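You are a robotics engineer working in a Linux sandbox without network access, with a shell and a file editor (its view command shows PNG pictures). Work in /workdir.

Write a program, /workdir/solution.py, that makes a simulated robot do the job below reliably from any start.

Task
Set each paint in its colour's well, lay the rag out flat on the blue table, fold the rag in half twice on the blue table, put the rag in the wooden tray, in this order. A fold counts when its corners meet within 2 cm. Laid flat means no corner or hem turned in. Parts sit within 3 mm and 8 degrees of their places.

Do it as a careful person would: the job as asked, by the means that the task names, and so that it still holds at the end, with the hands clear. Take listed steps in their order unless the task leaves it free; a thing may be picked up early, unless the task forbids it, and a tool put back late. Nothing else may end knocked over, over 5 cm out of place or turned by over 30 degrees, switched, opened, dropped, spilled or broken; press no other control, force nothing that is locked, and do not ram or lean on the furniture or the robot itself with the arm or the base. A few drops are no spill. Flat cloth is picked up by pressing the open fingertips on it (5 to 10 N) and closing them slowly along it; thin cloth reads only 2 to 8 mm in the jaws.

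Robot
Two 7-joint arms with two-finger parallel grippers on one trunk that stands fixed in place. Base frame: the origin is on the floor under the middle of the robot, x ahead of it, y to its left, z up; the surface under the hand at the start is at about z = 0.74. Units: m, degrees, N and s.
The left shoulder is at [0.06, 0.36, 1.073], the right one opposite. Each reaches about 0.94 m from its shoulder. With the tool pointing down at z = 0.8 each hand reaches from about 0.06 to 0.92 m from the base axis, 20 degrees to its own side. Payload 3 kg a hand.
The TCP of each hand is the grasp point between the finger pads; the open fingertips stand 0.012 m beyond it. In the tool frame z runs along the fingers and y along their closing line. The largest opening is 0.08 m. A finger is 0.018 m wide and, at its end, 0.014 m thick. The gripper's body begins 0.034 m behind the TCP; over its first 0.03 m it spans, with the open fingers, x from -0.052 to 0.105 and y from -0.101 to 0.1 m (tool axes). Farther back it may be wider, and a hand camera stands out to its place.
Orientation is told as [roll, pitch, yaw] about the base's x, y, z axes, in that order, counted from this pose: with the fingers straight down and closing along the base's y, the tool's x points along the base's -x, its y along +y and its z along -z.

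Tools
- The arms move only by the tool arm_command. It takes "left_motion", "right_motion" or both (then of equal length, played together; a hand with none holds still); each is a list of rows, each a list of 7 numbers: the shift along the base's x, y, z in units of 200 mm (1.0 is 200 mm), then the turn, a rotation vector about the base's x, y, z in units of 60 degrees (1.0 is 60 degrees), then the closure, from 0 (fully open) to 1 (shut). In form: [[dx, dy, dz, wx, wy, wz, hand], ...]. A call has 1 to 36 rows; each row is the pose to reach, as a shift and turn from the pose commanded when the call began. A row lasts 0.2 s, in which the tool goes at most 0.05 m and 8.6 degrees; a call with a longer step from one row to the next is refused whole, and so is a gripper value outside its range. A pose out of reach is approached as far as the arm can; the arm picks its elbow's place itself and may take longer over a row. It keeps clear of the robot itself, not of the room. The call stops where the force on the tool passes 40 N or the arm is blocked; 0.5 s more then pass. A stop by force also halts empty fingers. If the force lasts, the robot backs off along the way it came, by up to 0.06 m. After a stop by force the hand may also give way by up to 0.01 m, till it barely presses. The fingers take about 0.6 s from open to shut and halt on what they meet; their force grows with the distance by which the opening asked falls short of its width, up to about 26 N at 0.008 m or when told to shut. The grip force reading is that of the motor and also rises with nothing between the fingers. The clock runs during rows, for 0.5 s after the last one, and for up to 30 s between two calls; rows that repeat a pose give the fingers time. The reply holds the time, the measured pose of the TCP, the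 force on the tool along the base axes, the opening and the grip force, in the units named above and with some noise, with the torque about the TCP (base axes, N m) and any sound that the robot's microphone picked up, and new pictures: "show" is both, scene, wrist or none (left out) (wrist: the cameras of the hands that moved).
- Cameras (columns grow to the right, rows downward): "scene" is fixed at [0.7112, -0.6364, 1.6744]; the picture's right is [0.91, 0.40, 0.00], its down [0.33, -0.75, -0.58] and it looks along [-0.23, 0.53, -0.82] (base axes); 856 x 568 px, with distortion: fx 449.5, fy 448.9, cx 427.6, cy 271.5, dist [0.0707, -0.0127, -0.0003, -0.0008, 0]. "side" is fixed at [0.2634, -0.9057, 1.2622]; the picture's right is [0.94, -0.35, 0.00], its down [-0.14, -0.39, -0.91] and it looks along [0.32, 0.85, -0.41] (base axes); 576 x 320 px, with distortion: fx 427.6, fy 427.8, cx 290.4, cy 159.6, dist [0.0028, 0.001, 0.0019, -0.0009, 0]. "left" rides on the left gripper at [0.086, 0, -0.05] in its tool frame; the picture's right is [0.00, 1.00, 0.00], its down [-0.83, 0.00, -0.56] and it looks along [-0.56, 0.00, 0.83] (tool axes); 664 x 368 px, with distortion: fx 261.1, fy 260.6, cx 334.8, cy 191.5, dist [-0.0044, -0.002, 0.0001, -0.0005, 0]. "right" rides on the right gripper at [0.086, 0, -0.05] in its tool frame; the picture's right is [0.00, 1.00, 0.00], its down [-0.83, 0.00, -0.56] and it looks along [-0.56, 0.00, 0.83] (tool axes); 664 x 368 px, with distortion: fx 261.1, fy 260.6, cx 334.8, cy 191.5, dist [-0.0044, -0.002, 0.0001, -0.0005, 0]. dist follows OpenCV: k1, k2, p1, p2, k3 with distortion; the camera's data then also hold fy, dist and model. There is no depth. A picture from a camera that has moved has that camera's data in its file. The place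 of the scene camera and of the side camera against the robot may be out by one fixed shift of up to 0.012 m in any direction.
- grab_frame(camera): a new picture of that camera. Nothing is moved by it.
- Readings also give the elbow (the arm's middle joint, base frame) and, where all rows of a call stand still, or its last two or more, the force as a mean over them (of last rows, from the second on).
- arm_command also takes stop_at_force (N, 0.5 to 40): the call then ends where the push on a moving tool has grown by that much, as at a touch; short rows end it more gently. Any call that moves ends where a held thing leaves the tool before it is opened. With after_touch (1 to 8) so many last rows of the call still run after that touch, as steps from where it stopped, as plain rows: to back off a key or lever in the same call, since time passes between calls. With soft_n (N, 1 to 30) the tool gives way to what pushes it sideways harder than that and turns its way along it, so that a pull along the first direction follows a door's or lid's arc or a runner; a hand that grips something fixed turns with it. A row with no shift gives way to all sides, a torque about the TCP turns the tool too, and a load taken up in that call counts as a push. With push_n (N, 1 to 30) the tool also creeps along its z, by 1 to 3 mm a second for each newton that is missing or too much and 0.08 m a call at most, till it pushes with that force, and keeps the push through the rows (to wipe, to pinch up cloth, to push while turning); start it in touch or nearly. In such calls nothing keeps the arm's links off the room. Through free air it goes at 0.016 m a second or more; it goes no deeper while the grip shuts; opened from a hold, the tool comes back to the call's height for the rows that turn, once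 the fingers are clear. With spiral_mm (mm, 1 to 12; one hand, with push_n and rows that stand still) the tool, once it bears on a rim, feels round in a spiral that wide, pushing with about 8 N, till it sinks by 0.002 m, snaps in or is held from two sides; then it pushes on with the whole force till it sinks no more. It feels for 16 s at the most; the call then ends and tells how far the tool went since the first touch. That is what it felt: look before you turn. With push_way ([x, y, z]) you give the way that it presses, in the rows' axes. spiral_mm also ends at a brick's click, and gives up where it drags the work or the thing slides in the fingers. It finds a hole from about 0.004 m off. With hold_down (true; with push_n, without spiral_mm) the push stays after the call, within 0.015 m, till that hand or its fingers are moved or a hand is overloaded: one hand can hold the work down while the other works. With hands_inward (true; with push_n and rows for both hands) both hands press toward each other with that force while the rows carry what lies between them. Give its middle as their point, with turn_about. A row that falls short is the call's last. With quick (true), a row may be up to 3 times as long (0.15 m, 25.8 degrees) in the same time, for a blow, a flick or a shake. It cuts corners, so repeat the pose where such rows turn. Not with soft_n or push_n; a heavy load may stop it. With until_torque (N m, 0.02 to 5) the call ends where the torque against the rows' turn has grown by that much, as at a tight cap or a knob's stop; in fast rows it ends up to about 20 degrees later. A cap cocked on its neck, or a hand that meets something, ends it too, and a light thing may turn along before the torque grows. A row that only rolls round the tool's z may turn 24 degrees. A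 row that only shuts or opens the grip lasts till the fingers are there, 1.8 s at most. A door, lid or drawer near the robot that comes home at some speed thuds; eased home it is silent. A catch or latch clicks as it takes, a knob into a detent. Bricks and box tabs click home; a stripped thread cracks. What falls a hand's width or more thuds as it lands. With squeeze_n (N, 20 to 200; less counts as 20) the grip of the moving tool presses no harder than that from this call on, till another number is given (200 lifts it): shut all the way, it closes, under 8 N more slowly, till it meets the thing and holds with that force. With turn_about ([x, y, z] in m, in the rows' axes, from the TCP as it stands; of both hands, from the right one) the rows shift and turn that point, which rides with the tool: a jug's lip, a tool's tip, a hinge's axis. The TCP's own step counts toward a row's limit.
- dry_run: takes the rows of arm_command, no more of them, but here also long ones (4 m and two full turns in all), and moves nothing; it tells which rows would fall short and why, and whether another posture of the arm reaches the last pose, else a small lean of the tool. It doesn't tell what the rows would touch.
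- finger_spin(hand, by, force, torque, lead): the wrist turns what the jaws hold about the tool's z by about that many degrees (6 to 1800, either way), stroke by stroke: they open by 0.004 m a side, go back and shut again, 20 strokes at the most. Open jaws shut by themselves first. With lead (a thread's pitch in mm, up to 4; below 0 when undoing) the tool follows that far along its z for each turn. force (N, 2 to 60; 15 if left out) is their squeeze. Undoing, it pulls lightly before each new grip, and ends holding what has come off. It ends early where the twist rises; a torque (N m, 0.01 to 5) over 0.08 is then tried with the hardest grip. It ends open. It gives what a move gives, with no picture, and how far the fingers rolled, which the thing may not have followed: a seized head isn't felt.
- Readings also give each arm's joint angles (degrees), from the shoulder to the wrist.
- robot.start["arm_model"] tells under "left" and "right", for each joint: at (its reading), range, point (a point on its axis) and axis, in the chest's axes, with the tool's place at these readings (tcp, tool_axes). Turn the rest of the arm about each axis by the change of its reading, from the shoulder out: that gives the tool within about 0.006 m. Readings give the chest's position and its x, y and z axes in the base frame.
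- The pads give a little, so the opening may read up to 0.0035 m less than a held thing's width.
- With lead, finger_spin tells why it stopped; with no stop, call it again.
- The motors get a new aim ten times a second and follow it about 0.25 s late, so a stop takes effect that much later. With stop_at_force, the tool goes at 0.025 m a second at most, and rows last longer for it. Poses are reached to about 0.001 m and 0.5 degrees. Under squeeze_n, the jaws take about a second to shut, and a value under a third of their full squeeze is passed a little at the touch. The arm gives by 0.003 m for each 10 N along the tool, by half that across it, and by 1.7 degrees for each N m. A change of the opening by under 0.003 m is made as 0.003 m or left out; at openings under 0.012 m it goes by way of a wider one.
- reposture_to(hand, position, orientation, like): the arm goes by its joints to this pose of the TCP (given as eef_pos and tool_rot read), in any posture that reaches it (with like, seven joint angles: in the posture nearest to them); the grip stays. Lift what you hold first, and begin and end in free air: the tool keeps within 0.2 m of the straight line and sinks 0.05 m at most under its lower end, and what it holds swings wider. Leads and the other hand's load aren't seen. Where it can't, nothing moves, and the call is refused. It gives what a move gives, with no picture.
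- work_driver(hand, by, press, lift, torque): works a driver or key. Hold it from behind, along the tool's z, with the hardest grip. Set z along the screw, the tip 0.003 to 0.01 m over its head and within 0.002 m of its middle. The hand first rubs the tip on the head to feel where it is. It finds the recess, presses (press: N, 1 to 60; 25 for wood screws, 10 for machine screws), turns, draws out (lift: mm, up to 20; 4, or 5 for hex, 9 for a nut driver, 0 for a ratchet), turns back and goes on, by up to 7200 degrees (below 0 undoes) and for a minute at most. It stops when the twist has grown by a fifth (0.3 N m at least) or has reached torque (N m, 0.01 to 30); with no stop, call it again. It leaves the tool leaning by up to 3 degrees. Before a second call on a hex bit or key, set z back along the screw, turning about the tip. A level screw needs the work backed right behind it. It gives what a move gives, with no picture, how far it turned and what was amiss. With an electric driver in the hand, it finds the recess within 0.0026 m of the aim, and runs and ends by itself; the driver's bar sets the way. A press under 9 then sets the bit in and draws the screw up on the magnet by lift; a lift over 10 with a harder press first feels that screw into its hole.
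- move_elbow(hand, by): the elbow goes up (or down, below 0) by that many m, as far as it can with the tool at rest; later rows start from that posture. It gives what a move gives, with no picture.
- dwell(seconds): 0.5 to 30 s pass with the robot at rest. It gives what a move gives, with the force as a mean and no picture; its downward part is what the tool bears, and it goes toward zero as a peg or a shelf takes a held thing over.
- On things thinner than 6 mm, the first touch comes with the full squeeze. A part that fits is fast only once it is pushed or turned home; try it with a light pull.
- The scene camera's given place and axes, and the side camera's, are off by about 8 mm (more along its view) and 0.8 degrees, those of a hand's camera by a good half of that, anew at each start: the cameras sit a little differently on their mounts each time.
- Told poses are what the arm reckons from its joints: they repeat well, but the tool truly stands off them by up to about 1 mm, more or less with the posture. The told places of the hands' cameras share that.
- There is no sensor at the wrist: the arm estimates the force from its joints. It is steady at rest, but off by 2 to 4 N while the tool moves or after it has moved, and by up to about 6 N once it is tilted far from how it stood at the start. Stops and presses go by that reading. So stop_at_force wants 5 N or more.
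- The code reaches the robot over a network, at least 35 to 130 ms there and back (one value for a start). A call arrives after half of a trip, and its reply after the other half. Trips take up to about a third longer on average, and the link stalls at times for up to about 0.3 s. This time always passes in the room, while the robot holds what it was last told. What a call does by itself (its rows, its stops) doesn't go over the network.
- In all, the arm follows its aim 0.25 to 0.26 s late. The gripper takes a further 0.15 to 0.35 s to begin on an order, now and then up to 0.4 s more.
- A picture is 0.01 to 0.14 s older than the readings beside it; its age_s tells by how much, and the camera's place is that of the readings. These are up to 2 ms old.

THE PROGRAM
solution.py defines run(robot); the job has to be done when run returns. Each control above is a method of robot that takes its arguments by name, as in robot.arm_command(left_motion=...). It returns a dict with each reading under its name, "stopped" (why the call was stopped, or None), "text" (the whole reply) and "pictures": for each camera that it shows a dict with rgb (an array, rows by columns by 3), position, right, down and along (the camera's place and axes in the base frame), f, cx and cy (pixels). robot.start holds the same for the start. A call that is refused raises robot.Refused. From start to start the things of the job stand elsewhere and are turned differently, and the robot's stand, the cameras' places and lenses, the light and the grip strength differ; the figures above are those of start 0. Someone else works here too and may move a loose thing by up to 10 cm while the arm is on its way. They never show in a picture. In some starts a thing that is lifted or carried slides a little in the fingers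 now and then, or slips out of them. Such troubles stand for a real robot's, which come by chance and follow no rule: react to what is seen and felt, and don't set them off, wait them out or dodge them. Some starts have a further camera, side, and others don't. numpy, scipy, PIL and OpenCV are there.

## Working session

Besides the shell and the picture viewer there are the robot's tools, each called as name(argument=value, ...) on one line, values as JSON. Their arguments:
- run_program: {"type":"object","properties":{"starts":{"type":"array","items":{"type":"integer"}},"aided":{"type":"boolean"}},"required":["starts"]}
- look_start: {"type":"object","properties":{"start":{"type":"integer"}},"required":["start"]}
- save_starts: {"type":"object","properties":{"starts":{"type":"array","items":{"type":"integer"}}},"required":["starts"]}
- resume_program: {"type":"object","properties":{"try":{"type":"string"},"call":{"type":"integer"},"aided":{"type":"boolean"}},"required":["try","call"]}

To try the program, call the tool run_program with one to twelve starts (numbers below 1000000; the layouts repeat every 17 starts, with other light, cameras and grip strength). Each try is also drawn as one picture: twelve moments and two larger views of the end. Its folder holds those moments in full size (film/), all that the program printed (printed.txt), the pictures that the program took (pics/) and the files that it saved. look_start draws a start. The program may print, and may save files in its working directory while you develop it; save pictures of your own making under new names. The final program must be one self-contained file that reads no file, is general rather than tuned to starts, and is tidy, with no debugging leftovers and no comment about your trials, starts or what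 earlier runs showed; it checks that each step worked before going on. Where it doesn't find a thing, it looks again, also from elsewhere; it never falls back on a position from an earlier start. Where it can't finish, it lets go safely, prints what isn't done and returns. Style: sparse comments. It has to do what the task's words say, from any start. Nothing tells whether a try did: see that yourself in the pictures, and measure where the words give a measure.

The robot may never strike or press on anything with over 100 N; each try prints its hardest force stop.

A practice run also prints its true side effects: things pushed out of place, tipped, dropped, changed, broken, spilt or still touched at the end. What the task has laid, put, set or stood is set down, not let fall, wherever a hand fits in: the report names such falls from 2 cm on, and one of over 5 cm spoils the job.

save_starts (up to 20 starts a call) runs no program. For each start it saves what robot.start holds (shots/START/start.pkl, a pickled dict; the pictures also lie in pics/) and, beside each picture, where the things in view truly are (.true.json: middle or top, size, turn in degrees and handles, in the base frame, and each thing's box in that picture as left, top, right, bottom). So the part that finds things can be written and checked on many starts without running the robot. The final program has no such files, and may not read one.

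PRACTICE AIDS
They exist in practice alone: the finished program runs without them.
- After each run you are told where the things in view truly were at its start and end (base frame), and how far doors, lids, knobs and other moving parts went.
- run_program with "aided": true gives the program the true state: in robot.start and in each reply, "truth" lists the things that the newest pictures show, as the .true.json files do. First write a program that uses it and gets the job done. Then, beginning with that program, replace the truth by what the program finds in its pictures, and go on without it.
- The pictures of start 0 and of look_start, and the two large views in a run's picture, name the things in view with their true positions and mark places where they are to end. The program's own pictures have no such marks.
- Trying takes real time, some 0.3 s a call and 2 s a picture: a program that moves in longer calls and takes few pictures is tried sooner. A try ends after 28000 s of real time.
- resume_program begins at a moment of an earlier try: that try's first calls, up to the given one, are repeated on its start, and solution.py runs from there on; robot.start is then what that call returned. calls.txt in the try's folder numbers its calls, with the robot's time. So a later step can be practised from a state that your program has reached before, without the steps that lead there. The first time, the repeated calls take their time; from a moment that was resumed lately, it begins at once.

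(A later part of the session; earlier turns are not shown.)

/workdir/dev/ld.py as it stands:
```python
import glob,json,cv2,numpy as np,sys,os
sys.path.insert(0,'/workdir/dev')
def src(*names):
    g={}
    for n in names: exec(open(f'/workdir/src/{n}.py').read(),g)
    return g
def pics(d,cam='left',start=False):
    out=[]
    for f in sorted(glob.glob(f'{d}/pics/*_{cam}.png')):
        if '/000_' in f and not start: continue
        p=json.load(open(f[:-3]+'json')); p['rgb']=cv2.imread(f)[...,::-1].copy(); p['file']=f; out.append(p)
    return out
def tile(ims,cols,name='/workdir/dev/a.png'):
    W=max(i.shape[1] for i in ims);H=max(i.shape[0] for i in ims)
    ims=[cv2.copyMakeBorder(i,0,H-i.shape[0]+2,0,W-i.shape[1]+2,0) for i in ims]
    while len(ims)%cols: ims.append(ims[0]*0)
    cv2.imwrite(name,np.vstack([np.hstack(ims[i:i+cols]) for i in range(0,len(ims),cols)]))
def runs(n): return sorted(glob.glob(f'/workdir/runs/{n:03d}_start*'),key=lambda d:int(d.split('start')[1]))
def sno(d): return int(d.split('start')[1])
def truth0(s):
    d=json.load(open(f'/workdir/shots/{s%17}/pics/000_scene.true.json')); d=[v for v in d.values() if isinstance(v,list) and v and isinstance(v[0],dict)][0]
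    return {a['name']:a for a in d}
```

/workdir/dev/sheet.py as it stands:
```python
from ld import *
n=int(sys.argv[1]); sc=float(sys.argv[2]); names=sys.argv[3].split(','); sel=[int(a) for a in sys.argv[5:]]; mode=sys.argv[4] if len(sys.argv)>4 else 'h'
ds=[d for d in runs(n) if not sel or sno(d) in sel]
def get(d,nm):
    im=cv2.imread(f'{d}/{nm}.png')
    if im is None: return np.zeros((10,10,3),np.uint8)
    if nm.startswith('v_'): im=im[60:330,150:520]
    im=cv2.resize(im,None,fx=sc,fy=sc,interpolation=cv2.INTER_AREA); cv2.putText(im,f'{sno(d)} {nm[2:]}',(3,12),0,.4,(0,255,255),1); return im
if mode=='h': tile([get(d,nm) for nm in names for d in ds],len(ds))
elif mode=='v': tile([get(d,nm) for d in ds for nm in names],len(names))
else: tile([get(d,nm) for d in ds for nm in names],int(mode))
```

```bash
cd /workdir && cat src/see.py src/patch.py src/table.py; cat dev/spy.py dev/hook.py dev/r5.py dev/r6.py; ls runs | tail -14
```

```text
class View:
    """A picture with its camera's geometry; error is the camera's shift and turn on its mount."""

    def __init__(self, picture, error=np.zeros(6)):
        self.picture = picture
        self.rgb = np.asarray(picture['rgb'])
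        told = np.array([picture['right'], picture['down'], picture['along']], float).T
        told = Rotation.from_matrix(told).as_matrix()
        self.origin = np.array(picture['position'], float) + told @ error[:3]
        self.axes = told @ Rotation.from_rotvec(error[3:]).as_matrix()
        self.focal = np.array([picture['f'], picture.get('fy', picture['f'])])
        self.centre = np.array([picture['cx'], picture['cy']])
        self.dist = np.array(picture.get('dist', np.zeros(5)), float)
        self.clear = np.ones(self.rgb.shape[:2], np.uint8)

    def distort(self, q):
        k1, k2, p1, p2, k3 = self.dist[:5]
        x, y = q[..., 0], q[..., 1]
        r = np.minimum(x * x + y * y, 4.0)
        return np.stack([x * k + 2 * p1 * x * y + p2 * (r + 2 * x * x),
                         y * k + p1 * (r + 2 * y * y) + 2 * p2 * x * y], -1)

    def pixel(self, points):
        c = (points - self.origin) @ self.axes
        return self.distort(c[..., :2] / np.maximum(c[..., 2:], 1e-4)) * self.focal + self.centre

    def hide(self, points):
        cv2.fillConvexPoly(self.clear, cv2.convexHull(np.round(self.pixel(points)).astype(np.int32)), 0)

    def ray(self, pixels):
        seen = (np.asarray(pixels, float) - self.centre) / self.focal
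        q = seen
        for _ in range(6):
            q = q + seen - self.distort(q)
        return np.concatenate([q, np.ones_like(q[..., :1])], -1) @ self.axes.T

    def ground(self, pixels, z):
        ray = self.ray(pixels)
        return (self.origin + ray * (z - self.origin[2]) / np.minimum(ray[..., 2:], -1e-3))[..., :2]

    def plan(self, grid, z, image=None):
        """The picture as seen from above on a level grid, and where the grid is in view."""
        pixels = self.pixel(np.concatenate([grid, np.full_like(grid[..., :1], z)], -1))
        inside = np.all((pixels >= 0) & (pixels <= np.array(self.rgb.shape[1::-1]) - 1), -1)
        pixels = np.clip(pixels, -10, 5000).astype(np.float32)
        return cv2.remap(self.rgb if image is None else image, pixels, None, cv2.INTER_LINEAR), inside


def make_grid(centre, half, cell, angle=0.0):
    """Points of a square grid; rows run along the angle and columns to its left."""
    a, b = (np.arange(-h, h + cell / 2, cell) for h in np.broadcast_to(half, 2))
    return centre + a[:, None, None] * way(angle) + b[None, :, None] * way(angle + 90)


def hue_saturation(rgb):
    hsv = cv2.cvtColor(np.asarray(rgb, np.float32) / 255, cv2.COLOR_RGB2HSV)
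    return hsv[..., 0], hsv[..., 1], hsv[..., 2]


COLOURS = {'red': (357, 14, 0.42), 'yellow': (47, 13, 0.45), 'green': (130, 38, 0.25),
           'blue': (231, 14, 0.45), 'purple': (274, 25, 0.33)}
PAN_TOP = 0.7585
PATCH = {'pan': (PAN_TOP, 0.0405, 0.0245), 'swatch': (0.7445, 0.0275, 0.0145)}


def rectangle(points, cell):
    """Middle, bearing, length, width and fullness of a region given by its grid points."""
    spread, axes = np.linalg.eigh(np.cov(points.T))
    width, length = np.sqrt(12 * np.maximum(spread, 1e-12))
    return points.mean(0), bearing(axes[:, 1]), length, width, len(points) * cell ** 2 / (length * width)


def measure_patch(view, share, pixel, z):
    cell = 0.0003
    grid = make_grid(view.ground(pixel, z), 0.036, cell)
    plan, inside = view.plan(grid, z, share)
    labels = cv2.connectedComponents(((plan > 0.5) & inside).astype(np.uint8))[1]
    region = labels == labels[len(labels) // 2, len(labels) // 2]
    if not labels[region][0] or region.sum() < 200:
        return None
    return rectangle(grid[region], cell)


def find_patches(view, slack=0.0):
    """The paints and the palette's swatches that are wholly in view: {(kind, colour): (middle, bearing, ...)}."""
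    rgb = view.rgb.astype(np.float32)
    chroma = rgb - rgb.mean(-1, keepdims=True)
    hue, saturation, value = hue_saturation(cv2.GaussianBlur(rgb, (0, 0), 0.8))
    found, misfit = {}, {}
    for colour, (middle, reach, least) in COLOURS.items():
        mask = (np.abs(wrap(hue - middle)) < reach) & (saturation > least) & (value > 0.12)
        count, labels, stats, centres = cv2.connectedComponentsWithStats(mask.astype(np.uint8))
        for i in range(1, count):
            x, y, w, h, area = stats[i]
            if area < 25 or min(x, y, rgb.shape[1] - x - w, rgb.shape[0] - y - h) < 2 or area < 0.35 * w * h:
                continue
            tint = np.median(chroma[labels == i], 0)
            share = chroma @ (tint / (tint @ tint))
            share /= np.maximum(cv2.dilate(cv2.medianBlur(share, 3), np.ones((7, 7), np.uint8)), 0.4)
            share *= cv2.dilate((labels == i).astype(np.uint8), np.ones((5, 5), np.uint8))
            for kind, (z, length, width) in PATCH.items():
                shape = measure_patch(view, share, centres[i], z)
                if shape is None:
                    continue
                off = max(abs(shape[2] - length) - slack * length, abs(shape[3] - width) - slack * width)
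                if off < 0.002 and shape[4] > 0.95 and off < misfit.get((kind, colour), 1):
                    found[kind, colour], misfit[kind, colour] = shape, off
    return found


def calibrate(views):
    """The error of a hand camera's mount that makes its views agree on the patches, and what is left."""
    sights = [{k: v.pixel(at(f[0], PATCH[k[0]][0])) for k, f in find_patches(v, 0.15).items()} for v in views]
    keys = [k for k in itertools.product(PATCH, COLOURS) if sum(k in s for s in sights) > 1]

    def misses(error):
        righted = [View(v.picture, error) for v in views]
        out = []
        for k in keys:
            places = np.array([v.ground(s[k], PATCH[k[0]][0]) for v, s in zip(righted, sights) if k in s])
            out += list((places - places.mean(0)).ravel() / 0.0003)
        return np.r_[out, error / np.repeat([0.008, 0.012], 3)]
    fit = least_squares(misses, np.zeros(6), x_scale=0.005, loss='soft_l1')
    return fit.x, 0.0003 * np.percentile(np.abs(fit.fun), 90) if len(fit.fun) > 30 else np.inf


RAG_SIZE = 0.32
RAG_Z = 0.742
TRAY_SIZE = 0.24
RIM_Z = 0.77
CELL = 0.001


def disc(size):
    return cv2.getStructuringElement(cv2.MORPH_ELLIPSE, (size, size))


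def opened(mask, size):
    return cv2.morphologyEx(mask.astype(np.uint8), cv2.MORPH_OPEN, disc(size)) > 0


def grown(mask, size):
    return cv2.dilate(mask.astype(np.uint8), disc(size)) > 0


def main_part(mask, marks=None):
    """The connected part of a mask that holds the most marks."""
    labels = cv2.connectedComponents(mask.astype(np.uint8), connectivity=4)[1]
    votes = np.bincount(labels[mask if marks is None else mask & marks], minlength=1)
    return mask & (labels == votes.argmax()) & (votes.max() > 150)


def large_parts(mask, area):
    _, labels, stats, _ = cv2.connectedComponentsWithStats(mask.astype(np.uint8))
    return mask & (stats[:, cv2.CC_STAT_AREA] * CELL ** 2 > area)[labels]


def extreme(points, toward):
    """The tip of a corner; blur has taken a little off it."""
    reach = points @ way(toward)
    return points[reach > reach.max() - 0.0007].mean(0) + 0.001 * way(toward)


class Outline:
    """The border of a region on the table."""

    def __init__(self, points):
        self.points = points
        moments = cv2.moments(points.astype(np.float32) * 1000)
        self.area = moments['m00'] * 1e-6
        self.middle = np.array([moments['m10'], moments['m01']]) / moments['m00'] / 1000

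    def corner(self, toward):
        return extreme(self.points, toward)

    def corners(self, angle=0.0):
        """Near left, near right, far right and far left, looking along a bearing."""
        return np.array([self.corner(angle + turn) for turn in (135, -135, -45, 45)])

    def heading(self, near):
        """The bearing of the sides, the one nearest to a given one."""
        return near + wrap(cv2.minAreaRect(self.points.astype(np.float32))[2] - near, 90)

    def size(self, angle):
        return np.ptp(self.points @ frame(angle).T, axis=0)

    def dent(self, span=12):
        """The depth and place of the border's sharpest dent, and the border's bearing there."""
        before, after = np.roll(self.points, span, 0), np.roll(self.points, -span, 0)
        normals = (after - before) @ frame(90) / np.linalg.norm(after - before, axis=1, keepdims=True).clip(CELL)
        depths = ((self.points - before) * normals).sum(1) * np.sign(((self.middle - before) * normals).sum(1))
        i = depths.argmax()
        return depths[i], self.points[i], bearing(after[i] - before[i])


class Plan:
    """A picture as seen from above, with its colours taken against the blue of the table."""

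    def __init__(self, view, z):
        hue, saturation, _ = hue_saturation(view.rgb)
        bluish = view.rgb[(np.abs(hue - 212) < 22) & (saturation > 0.08) & (view.clear > 0)]
        self.grid = make_grid(view.ground(view.centre, z), (0.4, 0.55), CELL)
        rgb, inside = view.plan(self.grid, z, view.rgb.astype(np.float32))
        self.seen = inside & (view.plan(self.grid, z, view.clear * 255)[0] > 250)
        red, green, self.blue = np.moveaxis(rgb / (np.median(bluish, 0) if len(bluish) else 255), -1, 0)
        coolness, greenness = self.blue / (red + 1e-3), green / (red + 1e-3)
        warm = (coolness < 0.8) | (rgb[..., 0] > 248)
        self.table = large_parts(opened(self.seen & ~warm & (coolness > 0.88) & (self.blue > 0.3), 5), 0.008)
        top = np.zeros(self.seen.shape, np.uint8)
        if self.table.any():
            cv2.fillConvexPoly(top, cv2.convexHull(cv2.findNonZero(self.table.astype(np.uint8))), 1)
        things = self.seen & warm & (top > 0) & (red > 0.5)
        self.wood = opened(things & (coolness < 0.52) & (greenness > 0.56), 9)
        self.stripes = things & (greenness > 1.45 * coolness) & (greenness < 0.5) & (red > 0.8)
        self.pale = things & (red > 0.75)

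    def outline(self, mask):
        """None unless the region is wholly in view."""
        if not mask.any() or (grown(mask, 7) & ~self.seen).any():
            return None
        border = max(cv2.findContours(mask.astype(np.uint8), cv2.RETR_EXTERNAL, cv2.CHAIN_APPROX_NONE)[0], key=len)
        return Outline(self.grid[border[:, 0, 1], border[:, 0, 0]])

    def rag(self, others=()):
        """Where the striped cloth lies, apart from wood and from the outlines of other things."""
        cloth = (self.pale & ~grown(self.wood, 3)).astype(np.uint8)
        for points in others:
            cv2.fillConvexPoly(cloth, np.round((points - self.grid[0, 0]) / CELL).astype(np.int32)[:, ::-1].copy(), 0)
        return (cloth > 0) & grown(main_part(large_parts(opened(cloth, 9), 0.004), self.stripes), 7)

    def tray(self):
        """The tray's middle and the bearing of a side."""
        points = self.grid[main_part(grown(self.wood, 15)) & self.wood]
        if len(points) < 4000:
            return None
        middle, size, angle = cv2.minAreaRect(points.astype(np.float32))
        return (np.array(middle), angle) if np.abs(np.array(size) - TRAY_SIZE).max() < 0.016 else None

    def table_limit(self, axis):
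        """The least x or y of the table top, if that edge is in view."""
        table, seen, blue = (np.moveaxis(a, axis, 0) for a in (self.table, self.seen, self.blue))
        lines = np.flatnonzero(table.any(0))
        first = table[:, lines].argmax(0)
        good = (first > 12) & (first < len(table) - 12) & seen[first - 12, lines]
        if good.sum() < 100:
            return None
        row = int(np.percentile(first[good], 30))
        lines = lines[good & (np.abs(first - row) < 6)]
        rise = np.maximum(np.diff(np.median(blue[row - 8:row + 9, lines], 1)), 0) ** 2
        return self.grid[0, 0, axis] + CELL * (row - 7.5 + (rise @ np.arange(16) / rise.sum() if rise.any() else 7.5))


import os as _os, time as _time, json as _json
_LOG = open('log.txt', 'w')
def log(*a): print(*a, file=_LOG, flush=True)
np.set_printoptions(precision=4, suppress=True, linewidth=200)
_T0 = _time.time(); LIMIT = 3000
class Spy:
    def __init__(s, r):
        s.r = r; s.start = r.start; s.Refused = r.Refused; s.n = 0; s.truth = r.start.get('truth'); s.last = r.start
    def __getattr__(s, name):
        f = getattr(s.r, name)
        def call(**k):
            t0 = _time.time()
            if t0 - _T0 > LIMIT: raise SystemError('time')
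            r = f(**k); s.n += name != 'dry_run'
            if r.get('truth'): s.truth = r['truth']
            if name == 'dry_run': return r
            if name == 'grab_frame':
                log(f"#{s.n} pic {k['camera']}")
                if r.get('truth'): _json.dump(r['truth'], open(f'truth_{s.n}.json', 'w'))
                return r
            s.last = r
            hs = [h for h in ('left', 'right') if h + '_motion' in k or k.get('hand') == h]
            o = ' '.join(f'{a}={v}' for a, v in k.items() if not a.endswith('_motion'))
            log(f"#{s.n} t={r.get('time')} ({_time.time()-t0:.0f}s) {name if name!='arm_command' else len(k[hs[0]+'_motion'])} {o}")
            for h in hs: log(f"    {h[0]} {r[h+'_eef_pos']} {r[h+'_tool_rot']} F={r[h+'_contact_force']} gap={r[h+'_finger_gap']} gf={r[h+'_grasp_force']} q={[round(x) for x in r[h+'_joint angles']]}")
            if r.get('stopped'): log('    STOP', r['stopped'])
            for l in r['text'].split('\n'):
                if l and not l.startswith(('left_', 'right_', 'time', 'chest', 'stopped in', 'stops so far')) and 'joints allow' not in l: log('    TEXT', l)
            return r
        return call
    def thing(s, name): return [t for t in s.truth if t['name'] == name]
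def variant(tag):
    for i in range(100):
        try: _os.mkdir(f'/tmp/var_{tag}_{i}'); return i
        except FileExistsError: pass

START = int(_os.getcwd().split('start')[-1])
import sys as _sys
def I(a): return np.round(np.asarray(a, float) * 1000).astype(int)
def UV(spy, name, o=(0, 0), fresh=False):
    if not spy.truth: return
    if fresh: spy.grab_frame(camera='scene')
    t = spy.thing('rag')
    if not t or 'own_corners' not in t[0]: return
    t = t[0]; c = np.array(t['own_corners']); d = c[:, :2] - o; D = lambda i, j: int(1000 * np.linalg.norm(c[i] - c[j]))
    log('UV', name, 'u', I(d[:, 0]), 'v', I(d[:, 1]), 'z', I(c[:, 2] - 0.74), 'max', max(D(i, j) for i in range(4) for j in range(4)), 'top', round(t['top_z'] * 1000 - 740), 'open', t['lies_open'])
    return c
def _wrap(cls, name, after):
    f = getattr(cls, name)
    def g(s, *a, **k):
        who = _sys._getframe(1).f_code.co_name; log('>>', name, 'from', who); r = f(s, *a, **k); after(s, r, who); return r
    setattr(cls, name, g)
_view = Rig.view
def _v(s, h): s.last_view = _view(s, h); return s.last_view
Rig.view = _v
_N = {}
def _tag(who): _N[who] = _N.get(who, 0) + 1; return f'{who}{_N[who]}'
def _shot(view, name, middle, z, points=None):
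    g = make_grid(middle, 0.21, 0.001); im = view.plan(g, z)[0][..., ::-1].copy()
    if points is not None: cv2.polylines(im, [np.round((points - g[0, 0]) / 0.001).astype(np.int32)[:, ::-1].copy()], True, (0, 255, 0))
    cv2.imwrite(f't_{name}.png', im[::-1, ::-1])
def _look(s, rag, who):
    n = _tag(who); _shot(s.rig.last_view, n, rag.middle, RAG_Z, rag.points); c = rag.corners(); a = rag.heading(0)
    log('SEE', n, 'u', I(c[:, 0] - s.edge), 'v', I(c[:, 1]), 'size', I(rag.size(a)), 'angle', round(a, 1), 'area', round(rag.area / 0.1024, 3)); UV(s.rig.robot, n, (s.edge, 0))
_wrap(Folder, 'look', _look)
def _scoop(s, r, who):
    n = _tag('shut_' + who); log('N', n, r, s.rig.gap('left'), s.rig.gap('right')); UV(s.rig.robot, n, (s.edge, 0), True)
_wrap(Folder, 'scoop', _scoop)
for _n in ('first_fold', 'second_fold', 'lay_flat', 'take_square', 'lay_in_tray', 'turn_over'): _wrap(Folder, _n, lambda s, r, who, n=_n: log('N', n, r))
def _tray(s, r, who):
    n = _tag('tray'); _shot(s.rig.last_view, n, s.tray.middle, 0.748); log('N in_tray', r, s.rag and I(s.rag.size(s.rag.heading(0)))); UV(s.rig.robot, n, s.tray.middle)
_wrap(Folder, 'in_tray', _tray)
def _find(s, r, who):
    t = s.rig.robot.truth and s.rig.robot.thing('wooden tray')
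    log('TRAY', I(s.middle), round(s.angle), t and (I(s.middle - t[0]['centre'][:2]), round(wrap(s.angle - t[0]['yaw'], 90), 1)))
_wrap(Tray, 'find', _find)
_follow = Folder.follow
def _f(s, poses, **k):
    r = _follow(s, poses, **k); who = _sys._getframe(1).f_code.co_name
    if PICS and k.get('rest') and who == 'scoop':
        n = _tag(who)
        for h in poses[0]: cv2.imwrite(f'v_{n}_{h[0]}.png', _view(s.rig, h).rgb[..., ::-1])
    return r
Folder.follow = _f; PICS = True

_run = run
def go(robot, paints=True):
    if not paints: Painter.set_all = Painter.calibrate
    spy = Spy(robot)
    try: _run(spy)
    except Exception:
        import traceback; log('TROUBLE', traceback.format_exc())
    log('N time', spy.last['time'], spy.n, round(_time.time() - _T0))
def resumed(robot, run):
    import re
    L = open(f'/workdir/runs/{run:03d}_start{START}/log.txt').read().split('\n'); spy = Spy(robot); rig = Rig(spy); f = Folder(rig)
    rig.opening = {h: rig.gap(h) for h in HANDS}
    rig.camera_error['left'] = np.array(re.search(r'\[(.*?)\]', [l for l in L if l.startswith('calib')][-1])[1].split(), float)
    f.edge, f.lane, f.end = np.array(next(l for l in L if l.startswith('N table')).split()[2::2], float) / 1000
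    f.palette = object.__new__(Palette); f.palette.middle = np.array([0.6, 0.7]); f.palette.angle = 0
    return spy, rig, f

def run(robot): go(robot, START % 17 != 6)

ROLL = 2
def close(rig, f, n):
    v = rig.look('left', f.rag.corner(45) + [0, -0.02], 0.11, -90, 25); c = v.pixel(at(f.rag.corner(45) + [0, -0.02], 0.745)).astype(int)
    cv2.imwrite(f'c_{n}.png', cv2.resize(v.rgb[max(c[1] - 90, 0):c[1] + 90, c[0] - 110:c[0] + 110, ::-1], None, fx=2, fy=2))
def run(robot):
    spy, rig, f = resumed(robot, 61)
    f.look([0.53, 0.02]); close(rig, f, 0); f.iron(); close(rig, f, 1)
061_start6
062_start40
063_start212
063_start221
063_start222
063_start223
063_start224
063_start225
063_start226
063_start228
063_start229
063_start40
063_start74
063_start91
```

```bash
cd /workdir && cut -c1-260 runs/063_start40/printed.txt | head -150
```

```text
Stopped: the rag wasn't found
Not done: lay the rag flat, fold the rag twice, put the rag in the wooden tray
```

```bash
cd /workdir && grep -n '>> first_fold' runs/063_start40/log.txt; awk '/>> first_fold/{f=1} f' runs/063_start40/log.txt | grep -E '^(N |UV|SEE|>>|TROUBLE|    STOP|    TEXT|TRAY)' | cut -c1-230 | head -90
```

```text
231:>> first_fold from fold_and_stow
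>> first_fold from fold_and_stow
    TEXT left hand out of reach, approached as far as the arm can: row 1
    TEXT right hand out of reach, approached as far as the arm can: row 1
    STOP stopped in row 1 (left hand): the force on the tool changed by as much as was asked; the commanded pose now lies on the row's line, as far along as the tool got
    STOP stopped in row 1 (right hand): the force on the tool changed by as much as was asked; the commanded pose now lies on the row's line, as far along as the tool got
>> look from first_fold
SEE first_fold1 u [  1   0 295 296] v [ 167 -153 -153  165] size [305 325] angle 0.0 area 0.914
UV first_fold1 u [-18 -22 295 296] v [ 163 -153 -154  165] z [-11   3   1   1] max 449 top 7 open 1.0
N align [-9  0]
>> scoop from first_fold
N low 19
N shut_first_fold1 True 0.0018 0.0018
UV shut_first_fold1 u [ -7  -1 295 296] v [ 160 -144 -154  165] z [26 37  1  1] max 436 top 37 open 0.98
>> turn_over from first_fold
N far [array([294, 165]), array([ 298, -150])] [21 22]
N turn_over True
>> look from first_fold
SEE first_fold2 u [141 141 302 300] v [ 165 -161 -149  169] size [165 331] angle 0.2 area 0.495
UV first_fold2 u [299 304 298 296] v [ 166 -150 -153  164] z [8 1 1 1] max 319 top 16 open 0.52
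N first_fold True
>> second_fold from fold_and_stow
    STOP stopped in row 1 (right hand): the force on the tool changed by as much as was asked; the commanded pose now lies on the row's line, as far along as the tool got
>> look from second_fold
SEE second_fold1 u [ 88 104 420 412] v [ 76 -84 -76  83] size [331 165] angle 1.4 area 0.491
UV second_fold1 u [419 103 100 417] v [-75 -86 -81 -72] z [8 1 1 1] max 319 top 16 open 0.52
    STOP stopped in row 1 (right hand): the force on the tool changed by as much as was asked; the commanded pose now lies on the row's line, as far along as the tool got
>> look from second_fold
SEE second_fold2 u [  0   0 302 296] v [ 76 -87 -80  78] size [302 165] angle 0.2 area 0.456
UV second_fold2 u [300 -17 -19 299] v [-79 -86 -80 -77] z [ 8 -1 -5  1] max 319 top 16 open 0.52
>> scoop from second_fold
N low 18
N shut_second_fold1 True 0.0047 0.0026
UV shut_second_fold1 u [295  -1   1 293] v [-72 -74 -73 -69] z [ 8 39 34  1] max 297 top 40 open 0.48
>> turn_over from second_fold
N far [array([290, -63])] [15]
N turn_over True
>> look from second_fold
SEE second_fold3 u [150 152 330 325] v [ 88 -80 -58  94] size [184 170] angle 3.4 area 0.279
UV second_fold3 u [291 331 325 289] v [-70 -59 -57 -68] z [7 2 8 1] max 42 top 29 open 0.29
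N second_fold True
>> take_square from fold_and_stow
    STOP stopped in row 1 (right hand): the force on the tool changed by as much as was asked; the commanded pose now lies on the row's line, as far along as the tool got
>> look from take_square
SEE take_square1 u [ 24  20 257 244] v [-384 -411 -421 -379] size [190 179] angle -45.0 area 0.299
UV take_square1 u [116 150 148 116] v [-499 -521 -516 -496] z [6 2 7 1] max 42 top 28 open 0.3
N take_square False
>> lay_flat from fold_and_stow
>> look from draw_on_table
SEE draw_on_table3 u [ 32  28 256 242] v [-390 -423 -425 -391] size [182 173] angle -45.0 area 0.272
UV draw_on_table3 u [116 150 148 116] v [-499 -521 -516 -496] z [6 2 7 1] max 42 top 28 open 0.3
    STOP stopped in row 1 (right hand): the force on the tool changed by as much as was asked; the commanded pose now lies on the row's line, as far along as the tool got
    TEXT right hand out of reach, approached as far as the arm can: row 15 (row 15: the arm would meet the robot's body; short by 0.002 m and 0.0 degrees)
>> look from draw_near
    TEXT right hand out of reach, approached as far as the arm can: row 4 (row 4: joint 5, 6 at its end (1 is at the shoulder); short by 0.032 m and 1.0 degrees)
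    TEXT left hand out of reach, approached as far as the arm can: row 15 (row 15: the arm would meet the other arm; short by 0.013 m and 1.0 degrees)
TROUBLE the rag wasn't found
>> find from slide
TRAY [ 667 -419] -90 (array([2, 6]), 0.0)
>> find from slide
TRAY [ 514 -151] -74 (array([2, 5]), 0.0)
N time 419.9 219 866
```

```bash
cd /workdir && awk '/N low 18/{f=1} f' runs/063_start40/log.txt | cut -c1-220 | head -150
```

```text
N low 18
#149 t=286.5 (4s) 8 
    l [0.2516, 0.0515, 0.8033] [18.6, -11.4, -94.0] F=[0.9, 1.4, 2.1] gap=0.0767 gf=0.0 q=[30, 12, 19, 153, -123, 10, 78]
    r [0.252, -0.074, 0.803] [-18.8, -11.5, 93.7] F=[0.1, -1.4, -1.1] gap=0.078 gf=0.0 q=[25, 11, 22, 155, -129, 11, 82]
#150 t=288.3 (7s) 6 
    l [0.2703, 0.0502, 0.7454] [18.1, -11.3, -93.5] F=[1.1, 1.2, 0.9] gap=0.0767 gf=0.0 q=[27, 26, 20, 146, -134, 17, 86]
    r [0.2703, -0.0743, 0.745] [-18.1, -11.4, 94.1] F=[-2.2, -0.1, -1.5] gap=0.078 gf=0.1 q=[24, 24, 21, 149, -140, 17, 89]
#151 pic left
#152 pic right
#153 t=290.9 (18s) 7 
    l [0.2497, 0.0513, 0.7701] [30.7, -10.4, -96.4] F=[0.5, 2.3, 2.0] gap=0.0205 gf=0.0 q=[33, 18, 24, 155, -129, 30, 88]
    r [0.2498, -0.0735, 0.7704] [-30.5, -10.3, 95.8] F=[-1.0, -0.1, -2.1] gap=0.0195 gf=0.2 q=[30, 16, 24, 158, -132, 30, 90]
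#154 pic left
#155 pic right
#156 t=296.8 (33s) 2 squeeze_n=26
    l [0.2497, 0.0512, 0.7701] [30.7, -10.4, -96.4] F=[0.8, 2.3, 1.9] gap=0.0047 gf=6.9 q=[33, 18, 24, 155, -129, 30, 88]
    r [0.2497, -0.0735, 0.7704] [-30.5, -10.3, 95.8] F=[-1.3, -0.3, -2.1] gap=0.0026 gf=23.2 q=[30, 16, 24, 158, -132, 30, 90]
N shut_second_fold1 True 0.0047 0.0026
#157 pic scene
UV shut_second_fold1 u [295  -1   1 293] v [-72 -74 -73 -69] z [ 8 39 34  1] max 297 top 40 open 0.48
>> turn_over from second_fold
#158 t=298.9 (13s) 7 
    l [0.3015, 0.0512, 0.8554] [22.6, -11.4, -94.5] F=[0.7, 0.2, 0.9] gap=0.0047 gf=7.0 q=[26, 3, 17, 154, -108, 6, 57]
    r [0.3017, -0.0734, 0.8563] [-22.5, -11.1, 94.7] F=[-0.9, 0.8, -1.2] gap=0.0026 gf=22.9 q=[23, 1, 17, 156, -114, 5, 60]
#159 t=303.2 (31s) 16 
    l [0.5135, 0.0535, 0.8105] [-24.6, -10.8, -85.2] F=[1.4, -0.8, 2.4] gap=0.0047 gf=6.7 q=[-13, 41, 42, 115, -7, 49, -56]
    r [0.5131, -0.0723, 0.8096] [24.4, -11.1, 84.8] F=[-1.8, 0.3, -0.2] gap=0.0026 gf=23.0 q=[-13, 39, 40, 118, -4, 48, -60]
#160 pic right
N far [array([290, -63])] [15]
#161 t=305.0 (11s) 4 
    l [0.5264, 0.069, 0.7873] [-24.5, -10.8, -85.2] F=[1.9, -0.3, 1.7] gap=0.0047 gf=6.5 q=[-12, 44, 40, 114, -9, 48, -58]
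    r [0.5259, -0.0549, 0.7872] [24.5, -11.1, 85.3] F=[-2.1, -1.1, 0.2] gap=0.0026 gf=23.0 q=[-9, 44, 38, 112, -6, 48, -59]
#162 t=306.7 (9s) 3 
    l [0.5265, 0.069, 0.7873] [-24.5, -10.8, -85.2] F=[1.8, -0.1, 1.8] gap=0.0398 gf=0.2 q=[-12, 44, 40, 114, -9, 48, -58]
    r [0.5265, -0.0541, 0.7874] [24.6, -10.8, 85.3] F=[-1.1, -1.2, -0.6] gap=0.0395 gf=0.1 q=[-9, 44, 38, 112, -6, 48, -58]
#163 t=307.7 (5s) 2 
    l [0.544, 0.0696, 0.7922] [-24.6, -10.8, -85.2] F=[0.3, -0.5, 1.7] gap=0.0398 gf=0.0 q=[-12, 45, 40, 110, -9, 51, -58]
    r [0.5444, -0.0546, 0.7924] [24.6, -10.8, 85.3] F=[-0.9, -0.2, -0.9] gap=0.0395 gf=0.1 q=[-8, 45, 37, 108, -6, 51, -59]
#164 t=309.1 (3s) 4 
    l [0.5442, 0.0696, 0.8625] [-24.5, -10.8, -85.2] F=[1.6, 0.0, 1.5] gap=0.0398 gf=0.0 q=[-16, 37, 44, 111, -5, 57, -58]
    r [0.5448, -0.0551, 0.8622] [24.5, -10.8, 85.2] F=[-1.6, -0.4, -1.1] gap=0.0395 gf=0.0 q=[-12, 37, 42, 110, -3, 57, -59]
N turn_over True
>> look from second_fold
#165 t=311.8 (3s) 10 
    r [0.4489, -0.4197, 1.0003] [0.1, -0.2, 60.0] F=[0.2, 0.7, -0.7] gap=0.0395 gf=0.0 q=[-40, -25, 31, 152, 16, 51, -81]
#166 t=315.1 (4s) 14 
    l [0.5321, 0.0172, 0.9703] [0.2, 33.8, 0.2] F=[0.7, 0.6, 0.7] gap=0.0798 gf=0.1 q=[8, 33, 28, 90, 4, 88, 35]
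#167 pic left
SEE second_fold3 u [150 152 330 325] v [ 88 -80 -58  94] size [184 170] angle 3.4 area 0.279
UV second_fold3 u [291 331 325 289] v [-70 -59 -57 -68] z [7 2 8 1] max 42 top 29 open 0.29
N second_fold True
#168 t=318.3 (3s) 11 
    l [0.4498, 0.4201, 1.0004] [0.2, 0.0, -59.9] F=[-0.1, 1.5, 0.7] gap=0.0798 gf=0.1 q=[-11, -21, 2, 152, 1, 49, -69]
#169 t=320.9 (3s) 10 
    r [0.4496, -0.5655, 0.8505] [0.1, 33.9, 0.1] F=[-1.2, 0.0, -0.1] gap=0.0801 gf=0.1 q=[-57, 25, 35, 124, -27, 71, -4]
#170 pic right
>> take_square from fold_and_stow
#171 t=325.9 (3s) 21 
    r [0.483, 0.0112, 0.7849] [-0.1, 0.2, 138.3] F=[-0.3, -0.8, 0.5] gap=0.0699 gf=0.1 q=[-13, 50, 53, 118, -62, 45, -58]
#172 t=328.0 (3s) 1 stop_at_force=6
    r [0.4824, 0.0111, 0.757] [-0.2, 0.2, 138.2] F=[-0.7, 0.2, 0.9] gap=0.0699 gf=0.1 q=[-10, 53, 50, 117, -64, 43, -57]
    STOP stopped in row 1 (right hand): the force on the tool changed by as much as was asked; the commanded pose now lies on the row's line, as far along as the tool got
#173 t=332.4 (12s) 19 push_n=4 push_way=[0, 0, -1]
    r [0.4318, -0.2079, 0.7562] [-0.1, 0.2, 113.0] F=[-0.2, 2.5, 5.2] gap=0.0699 gf=0.0 q=[-33, 33, 42, 146, -70, 23, -41]
#174 t=336.6 (13s) 18 push_n=4 push_way=[0, 0, -1]
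    r [0.3853, -0.4041, 0.7563] [-0.2, -0.4, 90.0] F=[0.0, 3.2, 6.8] gap=0.0699 gf=0.1 q=[-51, 22, 26, 157, -74, 10, -42]
#175 t=337.9 (2s) 4 
    r [0.3853, -0.4048, 0.8142] [0.1, -0.5, 90.0] F=[0.2, 1.6, -1.8] gap=0.0699 gf=0.0 q=[-81, 7, 64, 167, -29, 12, -78]
>> look from take_square
#176 t=341.8 (3s) 14 
    r [0.4624, -0.4033, 0.9706] [0.2, 34.3, 0.0] F=[-1.0, -0.1, -0.1] gap=0.0801 gf=0.0 q=[-134, -6, 129, 127, 1, 83, -8]
#177 pic right
SEE take_square1 u [ 24  20 257 244] v [-384 -411 -421 -379] size [190 179] angle -45.0 area 0.299
UV take_square1 u [116 150 148 116] v [-499 -521 -516 -496] z [6 2 7 1] max 42 top 28 open 0.3
N take_square False
>> lay_flat from fold_and_stow
>> look from draw_on_table
#178 t=344.8 (2s) 10 
    r [0.4495, -0.4198, 1.0006] [-0.3, 0.1, 59.9] F=[0.1, 0.0, -1.0] gap=0.0801 gf=0.0 q=[-135, 35, 127, 151, -33, 56, -43]
#179 t=348.7 (3s) 17 
    l [0.4277, -0.2817, 1.1205] [-19.2, 25.1, -9.5] F=[1.0, -1.0, 1.0] gap=0.0798 gf=0.1 q=[34, 44, 33, 55, 9, 86, 53]
#180 pic left
SEE draw_on_table3 u [ 32  28 256 242] v [-390 -423 -425 -391] size [182 173] angle -45.0 area 0.272
UV draw_on_table3 u [116 150 148 116] v [-499 -521 -516 -496] z [6 2 7 1] max 42 top 28 open 0.3
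#181 t=353.1 (5s) 17 
    l [0.4502, 0.4206, 1.0005] [0.1, -0.3, -60.1] F=[0.1, 1.2, 1.0] gap=0.0798 gf=0.0 q=[-11, -21, 3, 152, 2, 49, -70]
#182 t=355.8 (5s) 7 
    r [0.4175, -0.4164, 0.7848] [0.0, -0.3, 51.3] F=[0.1, 0.6, -0.8] gap=0.0 gf=18.1 q=[-66, 20, 43, 156, -59, 16, -18]
#183 t=357.9 (6s) 1 stop_at_force=6
    r [0.4187, -0.4157, 0.7568] [0.3, 0.3, 51.2] F=[0.0, 1.2, 2.4] gap=0.0 gf=18.0 q=[-58, 26, 35, 152, -69, 16, -9]
    STOP stopped in row 1 (right hand): the force on the tool changed by as much as was asked; the commanded pose now lies on the row's line, as far along as the tool got
#184 t=361.5 (21s) 24 push_n=4 push_way=[0, 0, -1]
    r [0.2484, -0.4157, 0.7561] [-0.3, 0.0, 51.1] F=[3.5, 0.3, 7.0] gap=0.0 gf=17.6 q=[-66, 18, 24, 168, -123, 9, 29]
    TEXT right hand out of reach, approached as far as the arm can: row 15 (row 15: the arm would meet the robot's body; short by 0.002 m and 0.0 degrees)
#185 t=363.8 (15s) 4 
    r [0.2478, -0.4156, 0.815] [-0.2, -0.2, 51.0] F=[-1.0, 0.0, -0.5] gap=0.0 gf=18.0 q=[29, 8, -57, 164, -147, -14, 68]
>> look from draw_near
#186 t=365.4 (3s) 8 
    r [0.3238, -0.417, 0.8993] [-0.2, -0.1, 54.3] F=[0.5, -0.9, -1.8] gap=0.0 gf=18.3 q=[75, 9, -93, 148, -164, -33, 94]
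    TEXT right hand out of reach, approached as far as the arm can: row 4 (row 4: joint 5, 6 at its end (1 is at the shoulder); short by 0.032 m and 1.0 degrees)
#187 t=370.0 (6s) reposture_to hand=right position=[0.45, -0.42, 1.0] orientation=[0.0, 0.0, 59.99999999999999] like=[-5, -15, 0, 145, 0, 50, -60]
    r [0.4499, -0.42, 1.0001] [-0.2, 0.3, 60.1] F=[0.0, -0.5, -2.6] gap=0.0 gf=17.9 q=[-5, -21, -4, 152, -2, 49, -67]
#188 t=371.0 (1s) 2 
    r [0.4498, -0.42, 1.0001] [-0.1, -0.2, 60.1] F=[0.1, 0.0, -2.0] gap=0.0 gf=18.0 q=[-5, -21, -4, 152, -2, 49, -67]
#189 t=374.7 (6s) 17 
    l [0.4268, -0.2264, 1.1117] [-18.5, 22.5, -14.0] F=[0.8, 0.0, 1.5] gap=0.0798 gf=0.2 q=[26, 33, 35, 74, 10, 81, 44]
    TEXT left hand out of reach, approached as far as the arm can: row 15 (row 15: the arm would meet the other arm; short by 0.013 m and 1.0 degrees)
#190 t=378.1 (6s) reposture_to hand=left position=[0.4254903124239795, -0.28287537195496815, 1.1216395268733652] orientation=[-20.24992978685021, 24.510666596903604, -10.009359233426188] like=[-5, -15, 0, 145, 0, 50, -60
    l [0.4256, -0.2827, 1.1214] [-20.4, 24.6, -10.1] F=[2.8, -1.0, 2.2] gap=0.0798 gf=0.0 q=[78, 50, -55, 54, 69, 102, 35]
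#191 t=379.0 (1s) 2 
    l [0.4256, -0.2827, 1.1216] [-20.2, 24.6, -10.0] F=[2.7, -1.9, 1.2] gap=0.0798 gf=0.1 q=[78, 50, -55, 53, 69, 102, 35]
#192 pic left
#193 t=382.4 (4s) 12 
    l [0.6416, 0.1147, 1.1147] [-2.7, 29.2, -1.6] F=[1.7, 0.4, 0.6] gap=0.0798 gf=0.1 q=[49, 51, -62, 53, 48, 124, 4]
#194 pic left
#195 t=384.3 (2s) 4 
    l [0.7024, 0.1841, 1.1265] [-4.9, 17.7, -2.0] F=[1.1, 0.1, 0.5] gap=0.0798 gf=0.0 q=[44, 51, -66, 53, 49, 115, -4]
#196 pic left
#197 t=386.4 (3s) 6 
    l [0.5408, 0.1006, 1.1101] [-0.4, 34.2, -0.3] F=[2.1, 0.4, 1.3] gap=0.0798 gf=0.0 q=[74, 41, -74, 82, 40, 120, 2]
#198 pic left
#199 t=388.5 (3s) 6 
    l [0.5955, -0.0755, 1.1224] [-11.9, 22.3, -5.5] F=[0.8, -1.7, -0.1] gap=0.0798 gf=0.1 q=[60, 51, -61, 52, 60, 114, 18]
#200 pic left
#201 t=391.8 (5s) 11 
    l [0.6703, 0.3499, 1.1104] [0.0, 33.7, 0.1] F=[2.3, -0.6, 1.6] gap=0.0798 gf=0.1 q=[30, 55, -66, 50, 38, 129, -19]
#202 pic left
TROUBLE the rag wasn't found
#203 t=393.3 (2s) 3 
    l [0.6703, 0.35, 1.1105] [0.0, 33.7, 0.1] F=[2.4, -0.1, 1.6] gap=0.0798 gf=0.0 q=[30, 55, -66, 50, 38, 129, -19]
#204 t=394.0 (1s) 1 
    l [0.6703, 0.35, 1.1104] [0.0, 33.7, 0.1] F=[2.4, 0.0, 1.6] gap=0.0798 gf=0.0 q=[30, 55, -66, 50, 38, 129, -19]
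#205 t=395.8 (2s) 3 
    r [0.45, -0.4199, 1.0001] [0.4, -0.1, 60.1] F=[-0.6, 0.9, -0.6] gap=0.04 gf=0.1 q=[-4, -21, -4, 152, -2, 49, -68]
#206 t=396.6 (2s) 1 
    r [0.45, -0.4199, 1.0001] [0.4, -0.1, 60.1] F=[-0.4, 1.1, -0.7] gap=0.04 gf=0.0 q=[-4, -21, -4, 152, -2, 49, -68]
#207 t=400.2 (5s) reposture_to hand=left position=[0.45, 0.42, 1.0] orientation=[0.0, 0.0, -59.99999999999999] like=[-5, -15, 0, 145, 0, 50, -60]
    l [0.4491, 0.42, 0.9997] [-0.1, 0.0, -60.0] F=[-0.4, 1.4, 2.4] gap=0.0798 gf=0.0 q=[-5, -21, -4, 152, -2, 49, -67]
#208 t=401.0 (1s) reposture_to hand=right position=[0.45, -0.42, 1.0] orientation=[0.0, 0.0, 59.99999999999999] like=[-5, -15, 0, 145, 0, 50, -60]
    r [0.45, -0.4198, 1.0] [-0.1, -0.2, 60.1] F=[-0.8, 0.8, -1.2] gap=0.04 gf=0.1 q=[-4, -21, -4, 152, -2, 49, -67]
>> find from slide
#209 t=403.4 (3s) 9 
    r [0.7081, -0.4241, 1.0577] [-1.0, 26.3, -0.8] F=[-1.7, -0.8, -1.3] gap=0.0801 gf=0.0 q=[-4, 42, 0, 56, -3, 108, -4]
#210 pic right
TRAY [ 667 -419] -90 (array([2, 6]), 0.0)
#211 t=405.9 (2s) 8 
    r [0.6671, -0.5347, 0.8004] [0.2, 0.0, 0.1] F=[0.5, -0.1, -1.2] gap=0.04 gf=0.0 q=[-15, 37, -1, 108, 1, 35, -17]
#212 t=407.8 (2s) 1 stop_at_force=8
    r [0.6671, -0.5347, 0.7652] [-0.3, 0.2, 0.1] F=[-0.1, -0.5, -0.6] gap=0.04 gf=0.0 q=[-15, 42, -1, 107, 1, 32, -17]
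#213 t=409.6 (2s) 3 squeeze_n=60
```

```bash
cd /workdir/dev && python f2.py 63 61 | cut -c1-200; python sheet.py 63 1 t_second_fold2,t_second_fold3,t_take_square1 3 40 74 91; cat f2.py st.py
```

```text
 40 pre c1 -17,-86,-1 c2 -19,-80,-5 c0 300,-79,8 c3 299,-77,1 | see near v -87 far 302,-80 oh 15 close 290,-63 | shut c1 -1,-74 c2 1,-73 | end c0 291,-70,7 c3 289,-68,1 d1 42,9,1 d2 36,11,7 = 42 size 
 74 pre c1 -19,-86,-2 c2 -17,-89,-5 c0 299,-85,6 c3 301,-79,1 | see near v -93 far 302,-86 oh 17 close 296,-80 | shut c1 1,-80 c2 2,-83 | end c0 295,-80,6 c3 296,-75,1 d1 20,2,5 d2 15,0,9 = 22 size 17
 91 pre c1 -16,-87,-2 c2 -15,-83,-3 c0 303,-91,9 c3 303,-84,1 | see near v -91 far 303,-94 oh 18 close 305,-86 | shut c1 2,-83 c2 4,-81 | end c0 306,-91,6 c3 303,-84,1 d1 16,0,6 d2 8,2,11 = 17 size 17
212 pre c1 -17,-81,-3 c2 -16,-81,-4 c0 302,-73,9 c3 301,-73,1 | see near v -84 far 304,-75 oh 16 close 298,-74 | shut c1 -6,-78 c2 -4,-78 | end c0 300,-74,7 c3 299,-74,1 d1 12,3,8 d2 7,4,14 = 16 size 
from ld import *
import re
def nums(l,k): return np.array(re.search(' '+k+r' \[(.*?)\]',l)[1].split(),float)
def P(l): return np.array([nums(l,'u'),nums(l,'v'),nums(l,'z')]).T
f=lambda a:','.join('%d'%x for x in a)
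for r in sys.argv[1:]:
  for d in runs(int(r)):
    L=open(d+'/log.txt').read().split('\n')
    try:
        i=next(i for i,l in enumerate(L) if l.startswith('UV shut_second_fold') and 'True' in L[i-2]+L[i-1])
    except StopIteration: continue
    pre=[l for l in L[:i] if l.startswith('UV second_fold')][-1]; see=[l for l in L[:i] if l.startswith('SEE second_fold')][-1]
    far=next(l for l in L[i:] if l.startswith('N far')); post=next(l for l in L[i:] if l.startswith('UV second_fold')); see2=next(l for l in L[i:] if l.startswith('SEE second_fold'))
    A,B,C=P(pre),P(L[i]),P(post); fe=np.array(re.findall(r'-?\d+',far),float); su,sv=nums(see,'u'),nums(see,'v')
    print('%3d'%sno(d),'pre c1',f(A[1]),'c2',f(A[2]),'c0',f(A[0]),'c3',f(A[3]),'| see near v',int(sv[1]),'far',f((su[2],sv[2])),'oh',int(fe[2]),'close',f(fe[:2]),'| shut c1',f(B[1,:2]),'c2',f(B[2,:2]),'| end c0',f(C[0]),'c3',f(C[3]),'d1',f(C[1]-C[3]),'d2',f(C[2]-C[3]),'=',post.split('max ')[1].split()[0],'size',f(nums(see2,'size')))
from ld import *
import re
def nums(l,k): return np.array(re.search(' '+k+r' \[(.*?)\]',l)[1].split(),float)
def P(l): return np.array([nums(l,'u'),nums(l,'v'),nums(l,'z')]).T
np.set_printoptions(precision=1,suppress=True,linewidth=200)
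R={0:[],1:[]}
for r in sys.argv[1:]:
  for d in runs(int(r)):
    L=open(d+'/log.txt').read().split('\n'); g=lambda k:[l for l in L if l.startswith('UV '+k)]
    if not g('tray') or len(g('first_fold'))!=2 or (sno(d)%17==6 and int(r)<61) or (r,sno(d))==('59',212): continue
    A,B,C=P(g('first_fold')[-1]),P(g('second_fold')[-1]),P(g('tray')[-1]); C[:,:2]=C[:,:2]@np.array([[0,-1],[1,0]]).T*[1,1]
    R[sno(d)%17==6].append(np.r_[A[0]-A[3],A[1]-A[2],(B[:3]-B[3]).ravel(),(C[:3]-C[3]).ravel()])
for k,v in R.items():
    v=np.array(v); print('layout6' if k else 'others',len(v))
    if len(v):
      for n,a,b in (('F1 c0-c3 c1-c2',0,6),('F2',6,15),('T ',15,24)): print(n,v[:,a:b].mean(0),'sd',v[:,a:b].std(0))
      print('T-F2',(v[:,15:]-v[:,6:15]).mean(0),'sd',(v[:,15:]-v[:,6:15]).std(0))
      T=np.concatenate([v[:,15:].reshape(-1,3,3),np.zeros((len(v),1,3))],1); D=np.linalg.norm(T[:,:,None]-T[:,None],axis=-1); print('max',np.sort(D.max((1,2))))Traceback (most recent call last):
  File "/workdir/dev/f2.py", line 13, in <module>
    far=next(l for l in L[i:] if l.startswith('N far')); post=next(l for l in L[i:] if l.startswith('UV second_fold')); see2=next(l for l in L[i:] if l.startswith('SEE second_fold'))
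StopIteration
```

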